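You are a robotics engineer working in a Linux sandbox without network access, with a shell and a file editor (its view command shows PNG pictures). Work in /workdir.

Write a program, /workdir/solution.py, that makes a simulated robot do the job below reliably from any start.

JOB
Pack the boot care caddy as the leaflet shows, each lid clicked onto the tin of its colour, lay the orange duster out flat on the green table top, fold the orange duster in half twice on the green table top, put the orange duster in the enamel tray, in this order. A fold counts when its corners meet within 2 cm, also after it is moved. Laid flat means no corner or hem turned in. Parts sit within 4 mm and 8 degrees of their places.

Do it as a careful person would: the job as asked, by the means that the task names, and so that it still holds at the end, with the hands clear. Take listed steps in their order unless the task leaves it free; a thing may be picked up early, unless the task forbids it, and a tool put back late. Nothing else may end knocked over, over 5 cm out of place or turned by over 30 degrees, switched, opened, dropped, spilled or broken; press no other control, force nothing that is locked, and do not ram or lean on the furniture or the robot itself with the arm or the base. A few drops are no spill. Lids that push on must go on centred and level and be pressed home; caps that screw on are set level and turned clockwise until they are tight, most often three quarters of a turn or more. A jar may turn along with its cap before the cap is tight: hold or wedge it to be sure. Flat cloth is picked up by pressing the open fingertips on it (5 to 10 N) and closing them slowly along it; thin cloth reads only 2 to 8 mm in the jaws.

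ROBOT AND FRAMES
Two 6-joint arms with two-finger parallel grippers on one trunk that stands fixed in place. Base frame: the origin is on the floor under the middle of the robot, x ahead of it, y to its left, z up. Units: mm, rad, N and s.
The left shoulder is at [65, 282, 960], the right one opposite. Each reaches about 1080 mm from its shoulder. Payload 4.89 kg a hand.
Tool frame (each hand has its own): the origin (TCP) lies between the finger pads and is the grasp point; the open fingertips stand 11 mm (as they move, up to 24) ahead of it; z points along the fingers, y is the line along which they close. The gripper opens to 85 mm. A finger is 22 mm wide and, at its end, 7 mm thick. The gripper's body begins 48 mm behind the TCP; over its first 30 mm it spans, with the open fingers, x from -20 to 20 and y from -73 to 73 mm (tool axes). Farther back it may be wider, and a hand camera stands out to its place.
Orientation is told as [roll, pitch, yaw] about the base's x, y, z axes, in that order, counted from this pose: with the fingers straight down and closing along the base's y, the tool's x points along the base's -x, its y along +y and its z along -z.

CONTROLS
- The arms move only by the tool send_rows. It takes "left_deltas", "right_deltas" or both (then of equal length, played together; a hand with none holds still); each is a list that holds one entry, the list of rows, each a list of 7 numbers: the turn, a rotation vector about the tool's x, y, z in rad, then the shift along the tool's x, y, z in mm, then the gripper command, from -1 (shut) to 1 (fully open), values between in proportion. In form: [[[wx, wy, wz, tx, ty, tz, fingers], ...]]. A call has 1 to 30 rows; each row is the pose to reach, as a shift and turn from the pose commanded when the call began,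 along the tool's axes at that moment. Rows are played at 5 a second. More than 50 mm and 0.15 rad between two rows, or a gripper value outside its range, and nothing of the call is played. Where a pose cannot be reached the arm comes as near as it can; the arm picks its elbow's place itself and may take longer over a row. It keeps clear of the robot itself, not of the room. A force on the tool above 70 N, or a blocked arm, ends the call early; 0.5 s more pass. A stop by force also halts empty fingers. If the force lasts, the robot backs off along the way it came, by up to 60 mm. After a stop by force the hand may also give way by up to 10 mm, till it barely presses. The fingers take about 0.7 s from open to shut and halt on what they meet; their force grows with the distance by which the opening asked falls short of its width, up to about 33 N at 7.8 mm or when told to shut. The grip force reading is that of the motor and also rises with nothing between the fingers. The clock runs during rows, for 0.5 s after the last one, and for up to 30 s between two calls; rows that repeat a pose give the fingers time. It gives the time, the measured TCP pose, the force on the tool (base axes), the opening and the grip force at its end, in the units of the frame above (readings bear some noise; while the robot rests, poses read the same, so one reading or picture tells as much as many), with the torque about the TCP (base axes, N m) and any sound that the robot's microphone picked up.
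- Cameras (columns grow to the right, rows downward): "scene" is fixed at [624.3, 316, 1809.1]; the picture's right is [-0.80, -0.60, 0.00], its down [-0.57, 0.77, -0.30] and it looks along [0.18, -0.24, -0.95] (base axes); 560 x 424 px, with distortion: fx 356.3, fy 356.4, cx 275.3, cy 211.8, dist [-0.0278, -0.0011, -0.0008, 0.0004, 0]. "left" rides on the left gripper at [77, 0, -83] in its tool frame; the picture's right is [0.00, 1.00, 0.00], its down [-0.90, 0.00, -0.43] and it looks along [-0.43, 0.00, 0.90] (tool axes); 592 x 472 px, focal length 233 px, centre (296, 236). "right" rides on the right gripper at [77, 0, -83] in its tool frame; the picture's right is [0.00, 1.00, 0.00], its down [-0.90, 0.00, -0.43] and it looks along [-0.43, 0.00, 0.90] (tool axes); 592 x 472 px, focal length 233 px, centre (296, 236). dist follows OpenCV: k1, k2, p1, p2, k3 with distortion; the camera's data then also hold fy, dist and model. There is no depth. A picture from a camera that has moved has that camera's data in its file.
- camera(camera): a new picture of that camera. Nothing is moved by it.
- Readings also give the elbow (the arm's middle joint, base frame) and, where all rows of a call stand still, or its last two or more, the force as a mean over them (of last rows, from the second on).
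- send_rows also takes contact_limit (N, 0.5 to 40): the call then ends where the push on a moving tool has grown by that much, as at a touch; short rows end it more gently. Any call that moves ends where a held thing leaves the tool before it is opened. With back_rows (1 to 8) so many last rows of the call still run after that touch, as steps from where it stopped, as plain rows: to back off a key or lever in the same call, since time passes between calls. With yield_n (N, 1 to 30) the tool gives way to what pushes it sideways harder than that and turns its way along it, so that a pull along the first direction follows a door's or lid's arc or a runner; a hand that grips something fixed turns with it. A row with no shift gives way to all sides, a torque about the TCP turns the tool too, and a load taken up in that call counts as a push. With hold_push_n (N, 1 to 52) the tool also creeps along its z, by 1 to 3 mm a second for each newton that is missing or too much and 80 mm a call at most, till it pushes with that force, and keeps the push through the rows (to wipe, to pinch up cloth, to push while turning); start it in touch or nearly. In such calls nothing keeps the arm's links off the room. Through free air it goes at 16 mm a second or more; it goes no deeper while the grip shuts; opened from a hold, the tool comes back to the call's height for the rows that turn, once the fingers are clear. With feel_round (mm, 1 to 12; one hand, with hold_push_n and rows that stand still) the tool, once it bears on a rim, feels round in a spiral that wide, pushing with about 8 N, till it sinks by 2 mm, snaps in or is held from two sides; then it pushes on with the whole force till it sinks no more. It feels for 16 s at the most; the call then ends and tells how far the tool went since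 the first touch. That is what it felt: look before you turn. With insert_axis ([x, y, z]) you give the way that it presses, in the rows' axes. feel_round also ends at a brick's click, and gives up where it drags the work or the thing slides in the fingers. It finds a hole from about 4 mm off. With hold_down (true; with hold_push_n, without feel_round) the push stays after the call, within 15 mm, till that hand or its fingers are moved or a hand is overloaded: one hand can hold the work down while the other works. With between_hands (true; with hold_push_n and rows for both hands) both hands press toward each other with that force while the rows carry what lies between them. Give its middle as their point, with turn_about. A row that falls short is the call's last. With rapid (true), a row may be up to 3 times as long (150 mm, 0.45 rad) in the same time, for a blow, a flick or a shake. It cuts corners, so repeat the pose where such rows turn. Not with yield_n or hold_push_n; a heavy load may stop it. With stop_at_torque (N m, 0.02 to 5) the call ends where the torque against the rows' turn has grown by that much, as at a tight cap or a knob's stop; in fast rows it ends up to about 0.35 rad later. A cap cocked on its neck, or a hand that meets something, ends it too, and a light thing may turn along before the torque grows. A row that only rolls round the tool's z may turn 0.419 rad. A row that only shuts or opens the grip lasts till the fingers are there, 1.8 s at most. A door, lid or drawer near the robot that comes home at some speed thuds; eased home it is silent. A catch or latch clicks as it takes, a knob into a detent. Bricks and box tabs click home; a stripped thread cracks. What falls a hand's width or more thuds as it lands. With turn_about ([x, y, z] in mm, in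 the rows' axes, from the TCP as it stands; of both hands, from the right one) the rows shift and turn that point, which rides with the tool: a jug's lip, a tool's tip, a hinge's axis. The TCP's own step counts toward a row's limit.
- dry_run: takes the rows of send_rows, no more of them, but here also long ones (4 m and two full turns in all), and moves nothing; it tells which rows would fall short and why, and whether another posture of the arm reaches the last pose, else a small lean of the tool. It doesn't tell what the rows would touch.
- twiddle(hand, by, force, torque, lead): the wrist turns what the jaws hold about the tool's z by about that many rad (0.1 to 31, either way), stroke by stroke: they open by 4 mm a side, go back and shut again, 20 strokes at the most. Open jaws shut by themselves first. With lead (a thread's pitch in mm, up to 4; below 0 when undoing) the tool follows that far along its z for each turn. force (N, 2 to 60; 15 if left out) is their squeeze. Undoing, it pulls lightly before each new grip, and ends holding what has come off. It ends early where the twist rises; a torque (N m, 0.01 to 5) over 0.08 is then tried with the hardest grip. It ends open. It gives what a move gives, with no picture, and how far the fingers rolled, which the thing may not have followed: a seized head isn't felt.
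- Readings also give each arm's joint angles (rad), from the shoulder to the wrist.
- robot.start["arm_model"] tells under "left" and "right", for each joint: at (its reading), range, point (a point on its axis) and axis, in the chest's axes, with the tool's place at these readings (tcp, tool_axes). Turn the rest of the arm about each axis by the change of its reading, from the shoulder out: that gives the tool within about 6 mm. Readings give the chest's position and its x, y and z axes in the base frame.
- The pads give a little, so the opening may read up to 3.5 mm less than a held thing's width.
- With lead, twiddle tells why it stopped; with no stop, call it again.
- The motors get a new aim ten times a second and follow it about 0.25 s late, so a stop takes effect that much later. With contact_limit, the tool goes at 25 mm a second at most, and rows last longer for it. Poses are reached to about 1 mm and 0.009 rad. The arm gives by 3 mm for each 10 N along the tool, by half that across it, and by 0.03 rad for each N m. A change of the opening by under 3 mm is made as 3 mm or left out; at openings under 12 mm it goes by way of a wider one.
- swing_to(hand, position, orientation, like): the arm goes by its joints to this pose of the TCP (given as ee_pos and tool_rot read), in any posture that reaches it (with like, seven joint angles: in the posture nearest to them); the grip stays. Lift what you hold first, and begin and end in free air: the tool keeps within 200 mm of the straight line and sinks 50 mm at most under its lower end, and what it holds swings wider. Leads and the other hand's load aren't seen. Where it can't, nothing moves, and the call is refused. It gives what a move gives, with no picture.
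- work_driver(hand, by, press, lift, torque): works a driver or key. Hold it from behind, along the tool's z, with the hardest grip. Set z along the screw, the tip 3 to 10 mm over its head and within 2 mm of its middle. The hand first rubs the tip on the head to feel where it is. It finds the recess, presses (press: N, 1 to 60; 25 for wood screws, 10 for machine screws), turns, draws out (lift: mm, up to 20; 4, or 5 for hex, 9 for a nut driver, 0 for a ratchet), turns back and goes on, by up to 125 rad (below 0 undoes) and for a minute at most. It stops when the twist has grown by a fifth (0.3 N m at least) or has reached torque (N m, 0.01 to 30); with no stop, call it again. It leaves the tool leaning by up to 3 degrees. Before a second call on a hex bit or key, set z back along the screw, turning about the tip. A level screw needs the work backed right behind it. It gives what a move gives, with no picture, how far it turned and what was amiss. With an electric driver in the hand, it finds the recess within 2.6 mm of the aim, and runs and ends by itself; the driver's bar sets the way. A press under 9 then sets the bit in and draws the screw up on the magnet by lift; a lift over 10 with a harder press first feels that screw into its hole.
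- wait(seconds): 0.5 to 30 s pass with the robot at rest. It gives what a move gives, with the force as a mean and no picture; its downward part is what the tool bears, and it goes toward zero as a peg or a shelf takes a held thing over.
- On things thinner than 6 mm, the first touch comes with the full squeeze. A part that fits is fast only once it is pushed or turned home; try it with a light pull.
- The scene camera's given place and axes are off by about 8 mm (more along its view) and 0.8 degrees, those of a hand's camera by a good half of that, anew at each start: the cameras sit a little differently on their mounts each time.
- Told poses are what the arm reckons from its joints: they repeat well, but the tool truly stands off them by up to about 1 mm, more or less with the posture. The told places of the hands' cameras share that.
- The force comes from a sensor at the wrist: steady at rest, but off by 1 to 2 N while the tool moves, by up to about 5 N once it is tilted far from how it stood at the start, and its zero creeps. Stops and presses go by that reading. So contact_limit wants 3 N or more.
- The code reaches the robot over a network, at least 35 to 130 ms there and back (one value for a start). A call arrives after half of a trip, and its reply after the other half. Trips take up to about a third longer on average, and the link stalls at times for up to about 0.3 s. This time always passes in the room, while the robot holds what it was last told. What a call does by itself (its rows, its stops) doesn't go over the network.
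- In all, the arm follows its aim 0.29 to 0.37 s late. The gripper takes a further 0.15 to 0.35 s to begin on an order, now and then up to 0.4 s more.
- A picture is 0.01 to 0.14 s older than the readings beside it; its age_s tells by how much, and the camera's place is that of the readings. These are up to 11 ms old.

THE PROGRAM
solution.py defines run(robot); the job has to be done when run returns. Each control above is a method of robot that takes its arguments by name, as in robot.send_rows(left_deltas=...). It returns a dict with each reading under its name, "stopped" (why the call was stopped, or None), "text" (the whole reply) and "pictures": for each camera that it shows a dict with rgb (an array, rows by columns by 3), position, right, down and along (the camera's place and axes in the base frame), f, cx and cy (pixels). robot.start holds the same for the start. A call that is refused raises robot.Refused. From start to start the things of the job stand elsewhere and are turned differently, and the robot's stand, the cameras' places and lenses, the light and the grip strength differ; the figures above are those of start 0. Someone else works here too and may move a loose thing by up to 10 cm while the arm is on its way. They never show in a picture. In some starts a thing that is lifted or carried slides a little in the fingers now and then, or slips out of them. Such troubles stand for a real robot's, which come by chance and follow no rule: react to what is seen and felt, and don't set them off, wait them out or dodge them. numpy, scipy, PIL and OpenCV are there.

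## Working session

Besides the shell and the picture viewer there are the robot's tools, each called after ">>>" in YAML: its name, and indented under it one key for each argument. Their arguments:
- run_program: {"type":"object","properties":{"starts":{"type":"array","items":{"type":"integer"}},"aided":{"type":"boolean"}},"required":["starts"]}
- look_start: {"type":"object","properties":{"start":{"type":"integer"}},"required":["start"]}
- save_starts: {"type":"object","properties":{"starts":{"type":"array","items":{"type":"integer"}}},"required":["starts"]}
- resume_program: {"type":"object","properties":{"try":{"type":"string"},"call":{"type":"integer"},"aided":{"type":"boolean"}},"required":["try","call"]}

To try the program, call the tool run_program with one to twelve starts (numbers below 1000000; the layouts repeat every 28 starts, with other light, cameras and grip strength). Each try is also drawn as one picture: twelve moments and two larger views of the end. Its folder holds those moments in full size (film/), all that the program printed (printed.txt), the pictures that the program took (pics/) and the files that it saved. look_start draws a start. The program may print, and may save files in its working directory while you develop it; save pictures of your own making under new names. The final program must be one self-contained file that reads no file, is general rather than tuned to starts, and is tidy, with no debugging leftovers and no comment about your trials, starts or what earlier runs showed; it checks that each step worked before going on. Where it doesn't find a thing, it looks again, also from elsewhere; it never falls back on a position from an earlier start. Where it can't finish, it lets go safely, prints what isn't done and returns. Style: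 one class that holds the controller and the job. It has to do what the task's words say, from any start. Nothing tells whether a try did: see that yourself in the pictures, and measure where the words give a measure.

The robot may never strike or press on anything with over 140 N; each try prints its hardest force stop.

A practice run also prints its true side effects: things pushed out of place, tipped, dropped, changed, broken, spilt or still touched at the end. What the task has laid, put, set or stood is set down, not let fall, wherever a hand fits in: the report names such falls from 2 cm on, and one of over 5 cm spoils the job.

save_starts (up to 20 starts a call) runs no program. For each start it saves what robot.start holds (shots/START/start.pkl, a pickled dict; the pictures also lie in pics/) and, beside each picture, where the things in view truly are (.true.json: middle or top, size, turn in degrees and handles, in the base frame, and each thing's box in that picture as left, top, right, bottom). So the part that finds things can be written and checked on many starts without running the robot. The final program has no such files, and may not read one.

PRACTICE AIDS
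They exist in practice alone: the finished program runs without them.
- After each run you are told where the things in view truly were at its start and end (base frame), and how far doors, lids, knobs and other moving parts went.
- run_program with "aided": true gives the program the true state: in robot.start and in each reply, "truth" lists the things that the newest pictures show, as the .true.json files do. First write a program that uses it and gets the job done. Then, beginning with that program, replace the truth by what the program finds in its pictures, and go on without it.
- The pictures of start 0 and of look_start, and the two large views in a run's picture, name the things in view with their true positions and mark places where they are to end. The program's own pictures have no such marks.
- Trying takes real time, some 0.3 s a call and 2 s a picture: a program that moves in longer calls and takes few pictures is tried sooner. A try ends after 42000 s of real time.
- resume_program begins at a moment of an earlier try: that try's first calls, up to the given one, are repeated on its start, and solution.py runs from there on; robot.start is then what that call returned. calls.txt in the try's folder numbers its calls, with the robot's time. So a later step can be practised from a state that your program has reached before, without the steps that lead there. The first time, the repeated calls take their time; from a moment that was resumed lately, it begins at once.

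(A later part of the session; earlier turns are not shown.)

```bash
cd /workdir && cat src/f_cloth.py
```

```text
    # ---------------------------------------------------------------- seeing the duster and the tray

    def orange(self, view, places, level):
        """Where a view shows the duster's colour, the caddy apart, and where it shows anything."""
        tone, shown = self.plan_view(view, places, TABLE + level)
        orange = (shown & (self.likeness(tone, "orange") > 0.5)).astype(np.uint8)
        step = places[1, 0, 0] - places[0, 0, 0]
        margin = 4 if view.camera in self.calibrated else 14
        for name, (position, axes) in self.things.items():
            half_x, half_y, height = np.add(SIZE[shape_of(name)], margin)
            box = position + np.array(list(itertools.product((-half_x, half_x), (-half_y, half_y), (0, height)))) @ axes.T
            shadow = view.eye + (box - view.eye) * (TABLE + level - view.eye[2]) / (box - view.eye)[:, 2:]
            if name != TRAY:
                hull = cv2.convexHull(((shadow[:, 1::-1] - places[0, 0, ::-1]) / step).astype(np.int32))
                cv2.fillConvexPoly(orange, hull, 0)
        return cv2.medianBlur(orange, 3), shown

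    def silhouette(self, view, centre, level=2.0):
        """The outline of the duster as a view shows it, counter-clockwise, with a point every millimetre."""
        places = self.grid(centre, 340, 1)
        orange, shown = self.orange(view, places, level)
        local = (places @ self.table.axes[:2, :2])
        orange *= np.all((local > self.table.low - 25) & (local < self.table.high), -1)
        contours, _ = cv2.findContours(orange, cv2.RETR_EXTERNAL, cv2.CHAIN_APPROX_NONE)
        contour = max(contours, key=cv2.contourArea, default=None)
        if contour is None or cv2.contourArea(contour) < 10000:
            return None
        contour = contour[:, 0, ::-1]
        cut = ndimage.binary_dilation(np.pad(~shown[1:-1, 1:-1], 1, constant_values=True), iterations=3)
        rim = ndimage.gaussian_filter1d(places[0, 0] + contour, 1.5, axis=0, mode="wrap")
        area = cv2.contourArea(rim.astype(np.float32), oriented=True)
        rim = np.concatenate([rim, rim[:1]])[::int(np.sign(area))]
        walked = np.concatenate([[0], np.cumsum(np.linalg.norm(np.diff(rim, axis=0), axis=1))])
        rim = np.stack([np.interp(np.arange(int(walked[-1])), walked, rim[:, k]) for k in (0, 1)], 1)
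        moments = cv2.moments(rim.astype(np.float32))
        return SimpleNamespace(rim=rim, area=abs(area), cut=cut[tuple(contour.T)].sum() > 8, view=view,
                               centre=np.array([moments["m10"], moments["m01"]]) / moments["m00"])

    def spot_duster(self, views):
        """Where the views show the largest patch of the duster's colour on the table."""
        places = self.grid((700, 0), 900, 5)
        local = places @ self.table.axes[:2, :2]
        inside = np.all((local > self.table.low) & (local < self.table.high - 20), -1)
        patches = []
        for view in views:
            labels, count = ndimage.label(self.orange(view, places, 15)[0] * inside)
            patches += [places[labels == label + 1] for label in range(count)]
        largest = max(patches, key=len, default=[])
        return largest.mean(0) if len(largest) > 250 else None

    def see_duster(self):
        """Looks at the duster from above until all of it is in the picture, searching the table if need be."""
        spots = self.table_spots()[::3]
        for attempt in range(8):
            if self.duster is None:
                spot = spots[attempt % len(spots)]
                hand = "left" if spot[1] > -100 else "right"
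                self.park(OTHER[hand])
                self.duster = self.spot_duster([self.look_at(hand, spot, 420, opening=85), self.look("scene")])
                continue
            target = at(self.duster, TABLE)
            hand = self.packer if np.linalg.norm(target - self.shoulder(self.packer)) < 1020 else OTHER[self.packer]
            self.park(OTHER[hand])
            seen = self.silhouette(self.look_at(hand, target, 340 + 25 * min(attempt, 3), opening=85), target)
            self.dbg_cloth(seen)  #DBG
            self.duster = seen and seen.centre
            if seen and (not seen.cut or attempt > 2):
                return seen
        raise RuntimeError("the duster is not to be seen")

    def see_tray(self, views):
        """Finds the tray, going to look at the likeliest places of it in the views."""
        guesses = [guess for view in views for guess in self.guess_blocks(view, TRAY, (700, 0), 700)
                   if self.on_table(guess[1], -60)]
        places = [self.things.pop(TRAY)[0]] if TRAY in self.things else []
        places += [guess[1] for guess in sorted(guesses, key=lambda guess: -guess[0])[:3]]
        for place in places + self.table_spots()[::2]:
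            for _ in range(2):
                hand = "left" if place[1] > 0 else "right"
                self.park(OTHER[hand])
                view = self.look_at(hand, place, 340, opening=85)
                guesses = [guess for guess in self.guess_blocks(view, TRAY, place, 330) if self.on_table(guess[1], -60)]
                if not guesses:
                    break
                score, place, yaw = guesses[0]
                self.dbg_tray(guesses[0])  #DBG
                if score > 0.6:
                    self.things[TRAY] = place, spin(yaw)
                    return view
        raise RuntimeError("the tray is not to be seen")

    @staticmethod
    def corner(rim, index):
        """The tip of the outline near a point of it, and the directions of the edges after and before."""
        lines = []
        for way in (1, -1):
            points = rim[(index + way * np.arange(8, 45)) % len(rim)]
            direction = np.linalg.svd(points - points.mean(0))[2][0]
            lines.append((points.mean(0), direction * np.sign(direction @ (points[-1] - points[0]))))
        (first, after), (second, before) = lines
        tip = first + after * np.linalg.lstsq(np.stack([after, -before], 1), second - first, rcond=None)[0][0]
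        blunt = np.linalg.norm(rim - tip, axis=1).min()
        angle = (heading(before) - heading(after)) % (2 * np.pi)
        return SimpleNamespace(tip=tip if blunt < 6 else rim[index], index=index, blunt=blunt, angle=angle,
                               inward=toward(heading(after) + angle / 2))

    def corners(self, rim):
        """The outline's corners, in their order."""
        ahead, behind = np.roll(rim, -18, 0) - rim, rim - np.roll(rim, 18, 0)
        bend = wrap(heading(ahead.T) - heading(behind.T))
        sharpest = (bend == ndimage.maximum_filter1d(bend, 45, mode="wrap")) & (bend > 0.6)
        found = [self.corner(rim, index) for index in np.flatnonzero(sharpest)]
        return [corner for corner in found if corner.angle < 2.3 and depth_in(rim, corner.tip + 55 * corner.inward) > 12]

    # ---------------------------------------------------------------- choosing where to work

    def map_ground(self, views):
        """Maps how far each place is from the end of the bare table, and from things that stand on it."""
        places = self.grid((700, 0), 900, 4)
        bare = ndimage.binary_closing(self.bare_table(views, places), iterations=3)
        for name in (CADDY, TRAY):
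            position, axes = self.things[name]
            bare &= distance_to(shape_of(name), (np.dstack([places, 0 * bare + TABLE + 9]) - position) @ axes) > 0
        local = places @ self.table.axes[:2, :2]
        self.table.low[1] = np.percentile(local[bare][:, 1], 0.4)
        clear = bare | (local[..., 1] < self.table.low[1] + 12) & (local[..., 1] > self.table.low[1] - 200)
        self.ground = places, *(4 * (ndimage.distance_transform_edt(free) - ndimage.distance_transform_edt(~free))
                                for free in (bare, clear))

    def site(self, lying, passing, hands, facing):
        """The best origin and heading for a lay, whose points must lie on the bare table or pass clear of things
        or be reached by a hand. It should head so far round from straight away from the robot."""
        places, bare, clear = self.ground
        origins = places[(bare > 30) & (np.linalg.norm(places, axis=-1) < 1050)][::3]
        best = None
        for yaw in heading(self.table.axes[:, 0]) + np.radians(np.arange(0, 360, 5)):
            askew = abs(wrap(yaw - facing - heading(origins.T)))
            near, askew = origins[askew < 0.8], askew[askew < 0.8]
            if not len(near):
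                continue

            def spread(points):
                return near[:, None] + np.array(points) @ spin(yaw)[:2, :2].T

            cost = 25 * askew ** 2
            for layer, points, enough in ((clear, passing, 20), (bare, lying, 30)):
                spots = np.moveaxis(spread(points) - places[0, 0], -1, 0) / 4
                room = ndimage.map_coordinates(layer, spots, order=1, mode="nearest").min(1)
                cost += 0.5 * np.maximum(enough - room, 0) + 3 * np.maximum(10 - room, 0)
            for hand, points in hands.items():
                far = np.linalg.norm(spread(points) - self.shoulder(hand)[:2], axis=-1)
                cost += (np.maximum(abs(far - 620) - 180, 0) ** 2).sum(1) / 1200
            if best is None or cost.min() < best[0]:
                best = cost.min(), near[cost.argmin()], yaw, room[cost.argmin()]
        self.P('site', best[0], best[1], np.degrees(wrap(best[2])), best[3])  #DBG
        return best[1:]

    def make_room(self):
        """Pushes the caddy back by a little, and square to the table's edge, with the sides of both fingers."""
        hand, (position, axes), back = self.packer, self.things[CADDY], self.table.axes[:, 1]
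        depth = min(46, self.table.back - 105 - position @ back)
        goal = position + (depth - 58 - 10) * back + 13 * UP
        start = goal - (depth + 12 + 60 * abs(axes[:, 0] @ back)) * back
        stance = heading(back), 0.35 * np.cross(back, UP)
        self.sweep({hand: (start + 130 * UP, *stance)}, {hand: (start + 20 * UP, *stance)}, opening=85, settle=1)
        self.sweep({hand: (start - 14 * UP + 14 * 0.35 * back, *stance)}, {hand: (goal - 14 * UP + 14 * 0.35 * back, *stance)},
                   contact_limit=25)
        self.dbg2('pushed')  #DBG
        self.sweep({hand: (goal - 25 * back, *stance)}, {hand: (goal - 40 * back + 110 * UP, *stance)})
        self.things[CADDY] = position + depth * back, self.table.axes * ((1, 1, 1) if axes[:, 1] @ back > 0 else (-1, -1, 1))
        self.things.update({name: self.seat(name) for name in self.packed})
        view = self.look_at(hand, self.things[CADDY][0], 260, opening=85)
        self.see_caddy(view, {name: self.seat(name) for name in self.packed})

    def choose_bench(self):
        """Chooses the place on the table where the duster is to be laid out; tells how much room it leaves."""
        back, half = self.table.axes[:, 1], SHEET / 2
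        middle = 0.6 * self.things[CADDY][0] + 0.4 * self.things[TRAY][0]
        middle += back * (self.table.low[1] + 190 - middle @ back)
        self.map_ground([self.look_at(self.packer, middle, 420, twist, opening=85) for twist in (-0.9, 0.9)])
        places, bare, _ = self.ground
        ahead, aside = back[:2], -self.table.axes[:2, 0]
        edges = self.table.low[1] * ahead + np.arange(-900, 900, 4)[:, None] * aside
        points = edges[:, None] + patch((35, SHEET + 7), (-half, half)) @ (ahead, aside)
        room = ndimage.map_coordinates(bare, np.moveaxis(points - places[0, 0], -1, 0) / 4, order=1, mode="nearest").min(1)
        cost = 0.5 * np.maximum(30 - room, 0) + 3 * np.maximum(10 - room, 0)
        for (hand, side), along in itertools.product(SIDE.items(), (0, 270)):
            far = np.linalg.norm(edges + along * ahead + side * 120 * aside - self.shoulder(hand)[:2], axis=-1)
            cost += np.maximum(abs(far - 620) - 180, 0) ** 2 / 1200
        edge = edges[cost.argmin()]
        self.bench = SimpleNamespace(edge=edge, centre=edge + (half + 7) * ahead, ahead=ahead, aside=aside)
        self.P('bench', edge, cost.min(), room[cost.argmin()])  #DBG
        return room[cost.argmin()]

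    def prepare_bench(self):
        """Finds the tray and the duster, and clears a place to work."""
        self.park(self.packer)
        views = [self.look("scene")]
        views.append(self.see_tray(views))
        self.duster = self.spot_duster(views)
        self.park(OTHER[self.packer])
        if self.choose_bench() < 14:
            self.make_room()
            self.choose_bench()

    # ---------------------------------------------------------------- handling cloth

    def tip(self, hand):
        """Where a hand's fingertips are when they are shut."""
        position, axes = self.pose(hand)
        return position + fingertip(0) * axes[:, 2]

    def leaned(self, hand, tip, axes):
        """The tool's pose with its shut fingertips at a place, leaning outward as far as the arm needs."""
        outward = np.cross(unit((tip - self.shoulder(hand)) * (1, 1, 0)), UP)
        lean, change = 0.0, 1.2
        for _ in range(10):
            tool = turn(lean * outward) @ axes
            pose = tip - fingertip(0) * tool[:, 2], tool
            short = self.posture(hand, pose)[0] > 806
            if not short and lean == 0:
                break
            change /= 2
            lean += change if short else -change
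        return pose

    def sweep(self, *stations, step=35.0, opening=None, settle=0, **options):
        """Leads the fingertips of one hand or both through stations: {hand: (place, yaw, lean)}."""
        now = {}
        for hand in stations[0]:
            lean, yaw = split(self.pose(hand)[1])
            place, goal = stations[0][hand][:2]
            likely = self.posture(hand, self.pose(hand))[2] - self.posture(hand, (place, tool_axes(goal)))[2]
            now[hand] = self.tip(hand), goal - likely - wrap(goal - yaw - likely), lean
        dense = {hand: [] for hand in now}
        for start, goal in zip((now,) + stations, stations):
            for hand, share in itertools.product(now, np.linspace(0, 1, 80)):
                tip, yaw, lean = (a + share * (b - a) for a, b in zip(start[hand], goal[hand]))
                dense[hand].append(self.leaned(hand, tip, turn(lean) @ tool_axes(yaw)))
        effort = np.max([[max(np.linalg.norm(b[0] - a[0]) / step, np.linalg.norm(b[1] - a[1]) / 0.16)
                          for a, b in zip(poses, poses[1:])] for poses in dense.values()], 0).cumsum()
        picks = 1 + np.searchsorted(effort, np.linspace(0, effort[-1], int(effort[-1]) + 2)[1:] - 1e-9)
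        picks = np.concatenate([picks, np.full(settle, picks[-1])])
        return self.play({hand: [(*poses[pick], self.opening[hand] if opening is None else float(opening))
                                 for pick in picks] for hand, poses in dense.items()}, **options)

    def stances(self, hand, place, inward, swing, opening):
        """The ways in which a hand can stand with its fingers in a row along a direction and turn by swing afterwards."""
< truncated lines 250-302 >
... far from each spot's direction.
        While they close, the hand drifts by a share of their way: at a half, the inner finger stays where it is.
        A hand that has caught nothing rises again."""
        ways = self.touch_down({hand: (place, toward(heading(inward) + twist), swing)
                                for hand, (place, inward, swing) in spots.items()}, opening, 6.0, clear)
        self.dbg2('pressed')  #DBG
        for _ in range(6):
            opening = min(opening, max(self.width(hand) for hand in spots))
            widths = [*np.arange(opening, 2.5, -4.0)[1:], 0, 0, 0]
            if not self.play({hand: [(self.pose(hand)[0] + at(inward, 0) * (opening - width) * drift, self.pose(hand)[1], width)
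                                     for width in widths] for hand, (_, inward, _) in spots.items()}, hold_push_n=6.0):
                break
        self.dbg2('pinched')  #DBG
        self.pinched.update({hand: way.flip * np.pi / 2 + twist for hand, way in ways.items()})
        empty = [hand for hand in spots if not 1.7 < self.width(hand) < 25]
        if empty:
            self.play({hand: [(*raised(self.pose(hand), 8), 0.0)] for hand in empty})
            self.let_go(empty)
        return not empty

    def pinch_corners(self, corners, swings, clear=20.0):
        """Pinches a corner with each of these hands; where the cloth does not rise, tries the other way across."""
        for twist, opening in ((0, 48), (np.pi / 2, 48), (0, 72)):
            if self.pinch({hand: (corner.tip + (18 + opening / 2) * corner.inward, corner.inward, swings[hand])
                           for hand, corner in corners.items() if hand not in self.pinched},
                          opening, 0.0 if twist else 0.5, twist, clear):
                return
        raise RuntimeError("the duster's corner was not caught")

    def check_grip(self):
        if any(self.width(hand) < 0.8 for hand in self.pinched):
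            raise RuntimeError("the duster is not in the fingers")

    def inward(self, hand):
        """The heading from a pinching hand into the cloth."""
        return split(self.pose(hand)[1])[1] - self.pinched[hand]

    def let_go(self, hands):
        self.play({hand: [(*self.pose(hand), opening) for opening in (15.0, 30.0, 40.0, 40.0, 40.0)] for hand in hands})
        for hand in hands:
            del self.pinched[hand]
        self.rise(hands)

    def carry(self, *stations, **options):
        """Leads the pinching hands through stations: {hand: (place, heading of the pinch)}. They turn as far
        as the wrists allow, and two hands lean away from each other as far as the arms need."""
        yaws, full = {hand: split(self.pose(hand)[1])[1] for hand in stations[0]}, []
        neutral = {hand: yaws[hand] + self.posture(hand, self.pose(hand))[2] - self.posture(hand, self.pose(hand))[1]
                   for hand in yaws}
        for station in stations:
            for hand, (place, inward) in station.items():
                middle = neutral[hand] + self.posture(hand, (place, DOWNWARD))[1]
                yaws[hand] = np.clip(yaws[hand] + wrap(inward + self.pinched[hand] - yaws[hand]), middle - 2.7, middle + 2.7)
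            leans = dict.fromkeys(station, np.zeros(3))
            for lean in np.arange(0, 0.6, 0.06) if len(station) == 2 else ():
                apart = unit(station["left"][0] - station["right"][0])
                leans = {hand: lean * SIDE[hand] * np.cross(UP, apart) for hand in SIDE}
                if self.gap({hand: self.leaned(hand, station[hand][0], turn(leans[hand]) @ tool_axes(yaws[hand]))
                             for hand in SIDE}) > 30:
                    break
            full.append({hand: (place, yaws[hand], leans[hand]) for hand, (place, _) in station.items()})
        stopped = self.sweep(*full, **options)
        self.check_grip()
        if stopped and "contact_limit" not in options:
            raise RuntimeError(stopped)
        return stopped

    def span(self):
        return (self.tip("left") - self.tip("right"))[:2] if len(self.pinched) == 2 else np.zeros(2)

    def hang(self, place, height, across, inwards=None):
        """Lifts the pinched duster so high and takes it to a place, with the line from the right hand
        to the left one heading across, and the pinches heading so far round from that line."""
        hands, span = list(self.pinched), self.span()
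        middle, half = np.mean([self.tip(hand)[:2] for hand in hands], 0), np.linalg.norm(span) / 2
        swing = wrap(across - heading(span)) if half else 0.0
        before = {hand: self.inward(hand) for hand in hands}
        turns = {hand: swing + (wrap(heading(span) + inwards[hand] - before[hand]) if inwards else 0) for hand in hands}

        def station(share, level):
            return {hand: (at(middle + share * (place - middle) + SIDE[hand] * half * toward(heading(span) + share * swing),
                              TABLE + level), before[hand] + share * turns[hand]) for hand in hands}

        self.carry(station(0, 100), step=20)
        self.carry(*[station(share, height) for share in np.linspace(0, 1, 5)], settle=2)

    def lay(self, origin, direction, course, slack=0.0):
        """Leads the hanging duster along a course of distances from an origin and heights over the table."""
        span = self.span() - slack * unit(self.span())
        self.carry(*[{hand: (at(origin + along * direction + SIDE[hand] * span / 2, TABLE + height), self.inward(hand))
                      for hand in self.pinched} for along, height in course], step=25, settle=1)
        self.dbg2('laid')  #DBG

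    def trail(self, end, direction, length):
        """Drags out on the table a duster that hangs by up to length, until the hands are at the end."""
        self.lay(end, direction, [(-length - 70, length + 15), (10 - length, length - 35), (-20, 22), (0, 12)])
        self.duster = end - direction * length / 2

    # ---------------------------------------------------------------- laying the duster flat

    def hold_tray(self, hand):
        """Presses on the tray's floor, so that cloth which has caught on its rim does not take it along."""
        outward = unit((self.things[TRAY][0] - self.shoulder(hand)) * (1, 1, 0))
        place = self.things[TRAY][0] - 25 * outward
        stance = heading(outward), 0.6 * np.cross(outward, UP)
        self.sweep({hand: (place + 150 * UP - 60 * outward, *stance)}, {hand: (place + 25 * UP, *stance)},
                   opening=0, step=45, settle=1)
        self.sweep({hand: (place - 3 * UP, *stance)}, contact_limit=5)
        self.press(hand, 35, 5, hold_down=True)

    def lift_heap(self, seen, attempt):
        """Pinches the heaped duster off its middle and draws it up clear of the table; gives the hand."""
        hand = min(SIDE, key=lambda hand: np.linalg.norm(seen.centre - self.shoulder(hand)[:2]))
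        tray, axes = self.things[TRAY]
        corners = [corner for corner in self.corners(seen.rim)
                   if distance_to("tray", (at(corner.tip, TABLE + 9) - tray) @ axes) > 20
                   and self.stances(hand, corner.tip + 42 * corner.inward, corner.inward, 0, 48)]
        corners.sort(key=lambda corner: np.linalg.norm(corner.tip - self.bench.centre))
        inward = unit(seen.centre - self.bench.centre)
        corners.append(SimpleNamespace(tip=seen.centre - 60 * inward, inward=inward))
        corner = corners[attempt % len(corners)]
        caught = (distance_to("tray", (np.c_[seen.rim, 0 * seen.rim[:, 0] + TABLE + 9] - tray) @ axes).min() < 15
                  and np.linalg.norm(tray - self.shoulder(OTHER[hand])) < 1110)
        if caught:
            self.sweep({hand: (at(corner.tip, TABLE + 160), 0.0, np.zeros(3))}, step=45)
            self.hold_tray(OTHER[hand])
        self.pinch_corners({hand: corner}, {hand: 0.0}, clear=45)
        place = self.tip(hand)
        self.carry({hand: (at(place, TABLE + 170), self.inward(hand))}, step=18)
        self.carry({hand: (at(place, TABLE + 400), self.inward(hand))})
        if caught:
            self.move(OTHER[hand], raised(self.pose(OTHER[hand]), 60))
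        self.park(OTHER[hand])
        return hand

    def pinch_trailing(self, hand, direction, reach, swing):
        """With the other hand still holding, finds the corner that trailed after a lay and pinches it."""
        expected = self.tip(OTHER[hand])[:2] + reach
        seen = self.silhouette(self.look_at(hand, at(expected, TABLE), 300, opening=85), expected)
        self.dbg_cloth(seen)  #DBG
        if seen is None:
            raise RuntimeError("the duster's corner is not to be seen")
        self.pinch_corners({hand: self.corner(seen.rim, np.argmin(seen.rim @ direction))}, {hand: swing})

    def open_out(self, seen, attempt):
        """Gets two neighbouring corners of the heaped duster into the hands. Dragged from any point, it trails
        a corner; dragged from that corner and that point, it trails the next corner."""
        first = self.lift_heap(seen, attempt)
        second, side = OTHER[first], SIDE[first]
        end, direction, _ = self.site(patch((-340, -200), (-50, 50)), patch((-440, 30), (-100, 100)),
                                      {first: [(0, 0), (-400, 0)], second: [(-280, 0)]}, side * 1.3)
        self.carry({first: (at(end - 420 * toward(direction), TABLE + 390), self.inward(first))}, settle=2)
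        self.trail(end, toward(direction), 350)
        self.pinch_trailing(second, toward(direction), -280 * toward(direction), 0.0)
        direction = heading(self.bench.ahead) - 0.4 * side
        end = self.bench.centre + 80 * toward(direction)
        self.hang(end - 315 * toward(direction), 285, direction + np.pi / 2)
        self.trail(end, toward(direction), 245)
        self.let_go([first])
        self.pinch_trailing(first, toward(direction), 230 * toward(direction + np.pi - 0.5 * side), -0.5 * side)

    def spread(self):
        """Lays the duster out from two neighbouring corners and lets these hang over the table's edge,
        where they unroll; then draws it back onto the table."""
        edge, ahead, aside = self.bench.edge, self.bench.ahead, self.bench.aside
        place, length = edge + 275 * ahead, SHEET - 44
        self.hang(place, length + 40, heading(aside), {"left": np.pi, "right": 0.0})
        self.carry({hand: (at(place + SIDE[hand] * 135 * aside, TABLE + length + 40), self.inward(hand)) for hand in SIDE},
                   contact_limit=4)
        self.dbg2('taut')  #DBG
        self.dbg_hang()  #DBG
        self.lay(edge, ahead, [(275, length + 12), (185, length - 45), (-25, 25)], slack=6)
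        self.let_go(list(SIDE))
        self.duster = edge + 100 * ahead
        rim = self.see_duster().rim
        tips = {hand: rim[np.argmax(rim @ (ahead + side * aside))] for hand, side in SIDE.items()}
        middle, half = np.mean(list(tips.values()), 0), np.linalg.norm(tips["left"] - tips["right"]) / 2
        along = unit(tips["left"] - tips["right"])
        self.slide({hand: (middle + side * (half - 20) * along - 20 * toward(heading(along) - np.pi / 2),
                           self.bench.centre + side * (half - 20) * aside + (SHEET / 2 - 20) * ahead)
                    for hand, side in SIDE.items()})
        self.duster = self.bench.centre

    def find_hem(self, seen):
        """The best pair of corners that look like the ends of a hem and lie side by side for the hands."""
        best = None
        for a, b in itertools.permutations(self.corners(seen.rim), 2):
            edge = seen.rim[np.arange(a.index, a.index + (b.index - a.index) % len(seen.rim)) % len(seen.rim)]
            along, length = unit(b.tip - a.tip), np.linalg.norm(b.tip - a.tip)
            bow = abs((edge - a.tip) @ (-along[1], along[0])).max()
            forward = along @ self.bench.aside
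            flaw = (abs(length - SHEET) + bow + a.blunt + b.blunt + 20 * (abs(a.angle - np.pi / 2) + abs(b.angle - np.pi / 2)))
            cost = flaw + 20 * (forward > 0)
            self.P('hem', a.tip, b.tip, round(length), round(bow), round(flaw)) if flaw < 150 else 0  #DBG
            if abs(forward) > 0.6 and flaw < 90 and (best is None or cost < best.cost):
                best = SimpleNamespace(cost=cost, left=b if forward > 0 else a, right=a if forward > 0 else b)
        return best

    def pinch_hem(self, hem):
        corners = {"left": hem.left, "right": hem.right}
        self.pinch_corners(corners, {hand: wrap(heading(-SIDE[hand] * self.bench.aside) - heading(corner.inward))
                                     for hand, corner in corners.items()})

    def frame(self, seen):
        """The rectangle round the outline: its middle, its axes nearest to the bench's, its sides, and
        how far the outline stays from its corners."""
        box = cv2.boxPoints(cv2.minAreaRect(seen.rim.astype(np.float32))).astype(float)
        sides = np.roll(box, 1, 0) - box
        ahead, aside = (sides[np.argmax(unit(sides) @ axis)] for axis in (self.bench.ahead, self.bench.aside))
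        frame = SimpleNamespace(centre=box.mean(0), ahead=unit(ahead), aside=unit(aside), depth=np.linalg.norm(ahead),
                                width=np.linalg.norm(aside), misses=np.linalg.norm(seen.rim - box[:, None], axis=-1).min(1))
        self.P('frame', frame.centre, round(np.degrees(heading(ahead)), 1), round(frame.depth), round(frame.width), 'fill', round(seen.area / frame.depth / frame.width, 3), 'miss', frame.misses)  #DBG
        return frame

    def lies_flat(self, seen):
        frame = self.frame(seen)
        return seen.area > 0.94 * SHEET ** 2 and frame.misses.max() < 13

    # ---------------------------------------------------------------- folding

    def tip_over(self, direction):
        """Lets go of a crease and lays what stood between the fingers forward."""
        hands = list(self.pinched)
        self.pinched.clear()
        self.play({hand: [(self.pose(hand)[0] + at(direction, 0) * along, self.pose(hand)[1], opening)
                          for along, opening in ((0, 13), (10, 30), (20, 40), (32, 40), (46, 40), (62, 40), (62, 40))]
                   for hand in hands})
        self.rise(hands)

    def fold(self, middle, crease, length, inset):
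        """Pinches the duster at both ends of a crease, so that its halves hang from it, and lays it down again."""
        edge, ahead, aside = self.bench.edge, self.bench.ahead, self.bench.aside
        swing = wrap(heading(aside) - heading(crease))
        if not self.pinch({hand: (middle + side * (length / 2 - inset) * crease, toward(heading(crease) - np.pi / 2), swing)
                           for hand, side in SIDE.items()}, 68):
            return False
        self.hang(edge - 45 * ahead, 155, heading(aside))
        self.dbg_hang()  #DBG
        self.lay(edge, ahead, [(-45, 85), (45, 75), (160, 22), (180, 8)])
        self.tip_over(ahead)
        self.duster = edge + 135 * ahead
        return True
```

```bash
cd /workdir && sed -n 248,305p src/f_cloth.py; cat src/y_run.py src/z_debug.py; cat dev/x8.py dev/res.sh dev/show.sh; cat dev/lab2.py
```

```text
    def stances(self, hand, place, inward, swing, opening):
        """The ways in which a hand can stand with its fingers in a row along a direction and turn by swing afterwards."""
        ways = []
        for flip, pitch in itertools.product((-1, 1), np.radians(np.arange(-40, 41, 5))):
            yaw = heading(inward) + flip * np.pi / 2
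            axes = tool_axes(yaw, pitch)
            tip = at(place + 7 * np.clip(6 * pitch, -1, 1) * toward(yaw), TABLE + 11 * abs(np.sin(pitch)))
            pose = tip - fingertip(0) * axes[:, 2], axes
            rolls = [self.posture(hand, (pose[0], tool_axes(yaw + share * swing)))[2] for share in (0, 0.5, 1)]
            room = self.room(pose, opening, self.things)
            if self.reaches(hand, pose, 6) and max(np.abs(rolls)) < 2.6 and np.ptp(rolls) < abs(swing) + 0.1 and room > 0:
                cost = 40 * abs(pitch) + max(np.abs(rolls)) + 2 * max(8 - room, 0)
                ways.append(SimpleNamespace(cost=cost, tip=tip, pose=pose, yaw=yaw, flip=flip, pitch=pitch))
        return sorted(ways, key=lambda way: way.cost)

    def touch_down(self, spots, opening, force, clear=20.0):
        """Presses the fingertips of one hand or both on cloth. A spot is the place between the fingers,
        the direction of their row, and how far the hand is to turn afterwards. Gives the stances taken."""
        best = None
        for ways in itertools.product(*(self.stances(hand, *spot, opening) for hand, spot in spots.items())):
            cost = sum(way.cost for way in ways)
            if best is None or cost < best[0]:
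                gap = self.gap({**{hand: self.pose(hand) for hand in SIDE}, **{h: w.pose for h, w in zip(spots, ways)}})
                cost += 0.4 * max(45 - gap, 0)
                if gap > 20 and (best is None or cost < best[0]):
                    best = cost, dict(zip(spots, ways))
        self.dbg_spots(spots, best)  #DBG
        if best is None:
            raise RuntimeError("the hands cannot get at the duster")

        def above(height):
            return {hand: (way.tip + height * UP, way.yaw, split(way.pose[1])[0]) for hand, way in best[1].items()}

        for hand in sorted(spots, key=lambda hand: np.linalg.norm(self.tip(hand)[:2] - spots[hand][0])):
            self.sweep({hand: above(135)[hand]}, step=45, opening=opening)
        self.sweep(above(clear), settle=1)
        self.sweep(above(4), contact_limit=6)
        self.play({hand: [(*self.pose(hand), opening)] * 4 for hand in spots}, hold_push_n=force)
        return best[1]

    def rise(self, hands):
        self.play({hand: [(*self.within_reach(hand, raised(self.pose(hand), rise)), self.opening[hand])
                          for rise in (10, 25, 50, 85, 125)] for hand in hands})

    def slide(self, moves):
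        """Slides the duster over the table under the shut fingertips, each from a place to another."""
        self.touch_down({hand: (start, unit(goal - start), 0.0) for hand, (start, goal) in moves.items()}, 0.0, 4.0)
        count = int(max(np.linalg.norm(goal - start) for start, goal in moves.values()) / 10) + 1
        self.play({hand: [(self.pose(hand)[0] + at(goal - start, 0) * min(row / count, 1), self.pose(hand)[1], 0.0)
                          for row in range(1, count + 3)] for hand, (start, goal) in moves.items()}, hold_push_n=4.0)
        self.dbg2('slid')  #DBG
        self.rise(moves)

    def pinch(self, spots, opening, drift=0.0, twist=0.0, clear=20.0):
        """Pinches cloth with one hand or both, the fingers' row twisted so far from each spot's direction.
        While they close, the hand drifts by a share of their way: at a half, the inner finger stays where it is.
        A hand that has caught nothing rises again."""
        ways = self.touch_down({hand: (place, toward(heading(inward) + twist), swing)
    def run(self):
        ok = self.survey()
        self.dbg_survey()  #DBG
        print('packed', ok and self.pack())
        self.look_at(self.packer, self.things[CADDY][0], 260, opening=85)
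        self.look_at(self.packer, at((720, 100), TABLE), 380, opening=85)
        self.park(self.packer)
        self.look('scene')
        d = np.array(TRUTH['orange duster']['centre'])
        hand = 'right' if d[1] < 0 else 'left'
        self.look_at(hand, d - (80, 0, 0), 330, opening=85)
        self.park(hand)


def run(robot):
    Job(robot).run()


import time, pickle, traceback
np.set_printoptions(precision=1, suppress=True, linewidth=200)
NAMES={'boot care caddy':'wooden caddy','black polish tin':'black tin','red polish tin':'red tin','green polish tin':'green tin','black tin lid':'black lid','red tin lid':'red lid','green tin lid':'green lid','black shoe brush':'black brush','yellow shoe brush':'yellow brush','leather oil bottle':'oil bottle'}
TRUTH={}; LOG=[]; T0=time.time()
def dprint(*a,**k):
    with open('dbg.txt','a') as f: print(*a,file=f)
class Spy:
    def __init__(s,r):
        s.r=r; s.start=r.start; s.Refused=r.Refused; s.n=0; s.take(r.start)
    def take(s,o):
        t=o.get('truth') or []
        for x in (t if isinstance(t,list) else t['things']): TRUTH[NAMES.get(x['name'],x['name'])]=dict(x,call=s.n)
        s.t=o.get('time_s',getattr(s,'t',0))
    def __getattr__(s,k):
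        def f(**kw):
            s.n+=1; o=getattr(s.r,k)(**kw); s.take(o)
            extra=[l for l in o['text'].split('\n') if l and not l.startswith(('left','right','chest','time_s','truth')) ] if k!='camera' else []
            if extra: dprint(f'   [{s.n} t={s.t}]',' | '.join(extra)[:330],flush=True)
            return o
        return f
def _P(self,*a): dprint(f'{self.robot.n:3} t={self.robot.t:.0f} r={time.time()-T0:.0f}',*a,flush=True)
def _err(name,pose):
    t=TRUTH.get(name)
    if not t: return ''
    c=pose[0]+pose[1][:,2]*SIZE[shape_of(name)][2]/2
    y=np.degrees(wrap(2*(heading(pose[1][:,0])-np.radians(t['yaw'])))/2) if shape_of(name) in('caddy','brush') else 0
    return f"err {c-t['centre']} yaw {y:.1f} tilt {np.degrees(np.arccos(pose[1][2,2])):.1f}/{t['tilt']} @{t['call']}"
def dbg(self,tag,name,*a):
    h=self.packer; _P(self,tag,name,*a,'F',self.force(h),'w',self.width(h))
def dbg_hand(self,name,view,firm,fit,exp):
    R=self.pose(self.packer)[1]
    _P(self,' inhand',name,*[f and f'e {f.error:.2f} s {f.support:.2f} d {(f.pose[0]-exp[0])@R} {np.degrees(Rotation.from_matrix(f.pose[1]@exp[1].T).as_rotvec()@R[:,1]):.1f} |' for f in(firm,fit)],'exp',_err(name,exp))
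def dbg_sits(self,name,view,f,others):
    s=self.seat(name)
    _P(self,' SITS',name,f and f'e {f.error:.2f} s {f.support:.2f} shown {f.shown:.2f} col {self.colour_match(view,name,f.pose,others):.2f} d {f.pose[0]-s[0]}',_err(name,s))
def dbg_caddy(self,view,fit):
    _P(self,' caddy',fit and (f'sup {fit.support:.2f} shown {fit.shown:.2f}',_err(CADDY,fit.pose)))
def dbg_plan(self,name,p):
    _P(self,'TOOK',name,p and f'pitch {np.degrees(np.arcsin(p.hold[1][0,2])):.0f} hold {p.hold[0]} room {p.take.room:.1f} {p.put.room:.1f} roll {np.degrees(p.put.roll):.1f} w {self.width(self.packer)}',name in self.things and _err(name,self.things[name]))
def dbg_survey(self):
    _P(self,'mount',{h:m*[1,1,1,1e3,1e3,1e3] for h,m in self.mount.items()},self.table and (self.table.axes[:,1]*100,self.table.low,self.table.high))
    for n in [CADDY,*SEATS]: dprint('    ',n,_err(n,self.things[n]) if n in self.things else 'MISSING')
for f in (dbg_sits,dbg,dbg_hand,dbg_caddy,dbg_plan,dbg_survey): setattr(Job,f.__name__,f)
Job.P=_P
_look=Job.look
def look(self,c):
    v=_look(self,c)
    LOG.append(dict(call=self.robot.n,camera=c,hands=v.hands,mount=dict(self.mount),things=dict(self.things),packed=list(self.packed),table=self.table,truth={k:x for k,x in TRUTH.items()},colour=dict(self.table_colour),extra=dict(bench=self.bench,duster=self.duster,pinched=dict(self.pinched))))
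    pickle.dump(LOG,open('log.pkl','wb')); return v
Job.look=look
import base64
def DT():
    d=TRUTH.get('orange duster',{}); return np.array(d.get('own_corners',np.zeros((4,3))),float)
def dbg2(self,tag):
    _P(self,tag,*[f'{h} tip {self.tip(h)} F {self.force(h)} w {self.width(h)} |' for h in SIDE if self.opening[h]<60])
def dbg_cloth(self,seen):
    d=TRUTH.get('orange duster',{})
    _P(self,'CLOTH',seen and f'area {seen.area:.0f} centre {seen.centre} cut {seen.cut}','open',d.get('lies_open'),'top',d.get('top_z'),DT().astype(int).tolist(),'@',d.get('call'))
    if seen is None: return
    c=np.round(seen.centre); pl=self.grid(c,220,1)
    im=np.ascontiguousarray(self.plan_view(seen.view,pl,TABLE+2,np.asarray(seen.view.lens['rgb']))[0][::-1,::-1,::-1])
    px=lambda p:(int(220-(p[1]-c[1])),int(220-(p[0]-c[0])))
    for q in seen.rim[::4]: cv2.circle(im,px(q),0,(255,255,0),-1)
    for k,q in enumerate(DT()): cv2.circle(im,px(q),3,(255,0,0),1); cv2.putText(im,f'{k}:{q[2]-740:.0f}',px(q+(0,-5,0)),0,.4,(255,0,0),1)
    cv2.putText(im,f"{self.robot.n} c{c.astype(int)} A{seen.area/900:.0f} open {d.get('lies_open')} top {d.get('top_z',0)-740:.0f}",(3,432),0,.45,(0,0,0),1)
    self.last=(im,px,f'cloth_{self.robot.n:03}.png'); cv2.imwrite(self.last[2],im)
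def dbg_tray(self,g):
    t=TRUTH.get('enamel tray',{}); _P(self,'TRAY',f'{g[0]:.2f}',g[1],np.degrees(g[2]),t.get('centre'),t.get('yaw'))
def dbg_hang(self):
    if HANG: self.look('scene'); self.dbg2('hang'); self.dbg_cloth(None)
HANG=True
Job.dbg_tray=dbg_tray; Job.dbg_hang=dbg_hang
def dbg_spots(self,spots,best):
    _P(self,'stance',best and {h:(round(np.degrees(wrap(w.yaw))),round(np.degrees(w.pitch))) for h,w in best[1].items()},best and round(best[0]))
    if not hasattr(self,"last"): return
    im,px,name=self.last
    for h,(p,u,*_) in spots.items():
        cv2.arrowedLine(im,px(p-23*u),px(p+23*u),(0,0,255) if h=='right' else (0,160,0),2)
    cv2.imwrite(name,im)
Job.dbg_spots=dbg_spots
Job.dbg2=dbg2; Job.dbg_cloth=dbg_cloth
def run(robot):
    try:
        j=Job(Spy(robot))
        if robot.start['time_s']>1:
            states=pickle.loads(base64.b64decode(STATE))
            e=states[min(states,key=lambda t:abs(t-robot.start['time_s']))] if len(states)>1 else list(states.values())[0]
            for k,v in e.items(): setattr(j,k,v)
            for h in SIDE: j.opening[h]=0. if j.width(h)<12 else j.width(h)
            experiment(j)
        elif 'fresh' in globals(): fresh(j)
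        else: j.run()
    except Exception: print(traceback.format_exc()[-700:])
def snap(j,tag,hands=('right',),box=(200,380,206,386)):
    for h in hands:
        v=j.look(h); a,b,c,d=box
        im=cv2.resize(np.ascontiguousarray(np.asarray(v.lens['rgb'])[a:b,c:d,::-1]),(440,440),interpolation=cv2.INTER_CUBIC)
        cv2.imwrite(f'near_{j.robot.n:03}.png',cv2.putText(im,h+' '+tag,(3,432),0,.6,(0,255,255),1))
    d=TRUTH['orange duster']; j.P('SNAP',tag,'open',d['lies_open'],'top',d['top_z']-740,(DT()-(0,0,740)).astype(int).tolist(),'@',d['call'])
def wrapsnap(name,after=True,hands=('right',),box=(170,350,206,386)):
    f=getattr(Job,name)
    def g(s,*a,**k):
        r=f(s,*a,**k); snap(s,name,hands,box); return r
    setattr(Job,name,g)
HANG=False
def experiment(j):
    for n in ('pinch','hang','lay'): wrapsnap(n,hands=('left','right'))
    r=Job.rise
    def rise(s,h):
        snap(s,'wiped',('left','right'),(150,370,186,406)); r(s,h)
    Job.rise=rise
    j.fold(np.array([749.5,55.8]),toward(np.radians(90.6)),298,20)
    s=j.see_duster(); f=j.frame(s)
#!/bin/bash
# res.sh EXPFILE RUN... : solution for resumed tries (state of the last look of each run)
cd /workdir; ./build.sh >/dev/null
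X=$1; shift
python3 - "$@" >> solution.py <<'P'
import sys,pickle,base64
S={}
for r in sys.argv[1:]:
    r,_,c=r.partition(':')
    L=pickle.load(open(f'/workdir/runs/{r}/log.pkl','rb')); e=L[-1]
    lines=[l.split() for l in open(f'/workdir/runs/{r}/calls.txt') if l.split() and l.split()[0].isdigit()]
    t=float([l for l in lines if not c or l[0]==c][-1][1])
    S[t]=dict(mount=e['mount'],things=e['things'],packed=e['packed'],table=e['table'],table_colour=e['colour'],calibrated=set(e['mount']),**e.get('extra',{}))
print('STATE=',repr(base64.b64encode(pickle.dumps(S)).decode()))
P
cat $X >> solution.py; python3 -m py_compile solution.py
#!/bin/bash
# show.sh RUNPREFIX : log and montage of the plan views
cd /workdir
for r in runs/$1*; do echo $r; tail -4 $r/printed.txt | grep -v '^$' | cut -c1-200; grep -v -e 'force on the tool changed' $r/dbg.txt | grep -v -E "${2:-zzzz}" | cut -c1-190; done
python3 mont.py v/a.png ${4:-4} ${3:-0.9} $(ls runs/$1*/cloth_*.png runs/$1*/near_*.png 2>/dev/null | sed -E 's/(.*)\/([a-z]+)_([0-9]+)\.png/\1 \3 &/' | sort | cut -d' ' -f3)
def snap(j,tag,hands=('right',),box=(200,380,206,386)):
    for h in hands:
        v=j.look(h); a,b,c,d=box
        im=cv2.resize(np.ascontiguousarray(np.asarray(v.lens['rgb'])[a:b,c:d,::-1]),(440,440),interpolation=cv2.INTER_CUBIC)
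        cv2.imwrite(f'near_{j.robot.n:03}.png',cv2.putText(im,h+' '+tag,(3,432),0,.6,(0,255,255),1))
    d=TRUTH['orange duster']; j.P('SNAP',tag,'open',d['lies_open'],'top',d['top_z']-740,(DT()-(0,0,740)).astype(int).tolist(),'@',d['call'])
def wrapsnap(name,after=True,hands=('right',),box=(170,350,206,386)):
    f=getattr(Job,name)
    def g(s,*a,**k):
        r=f(s,*a,**k); snap(s,name,hands,box); return r
    setattr(Job,name,g)
HANG=False
```

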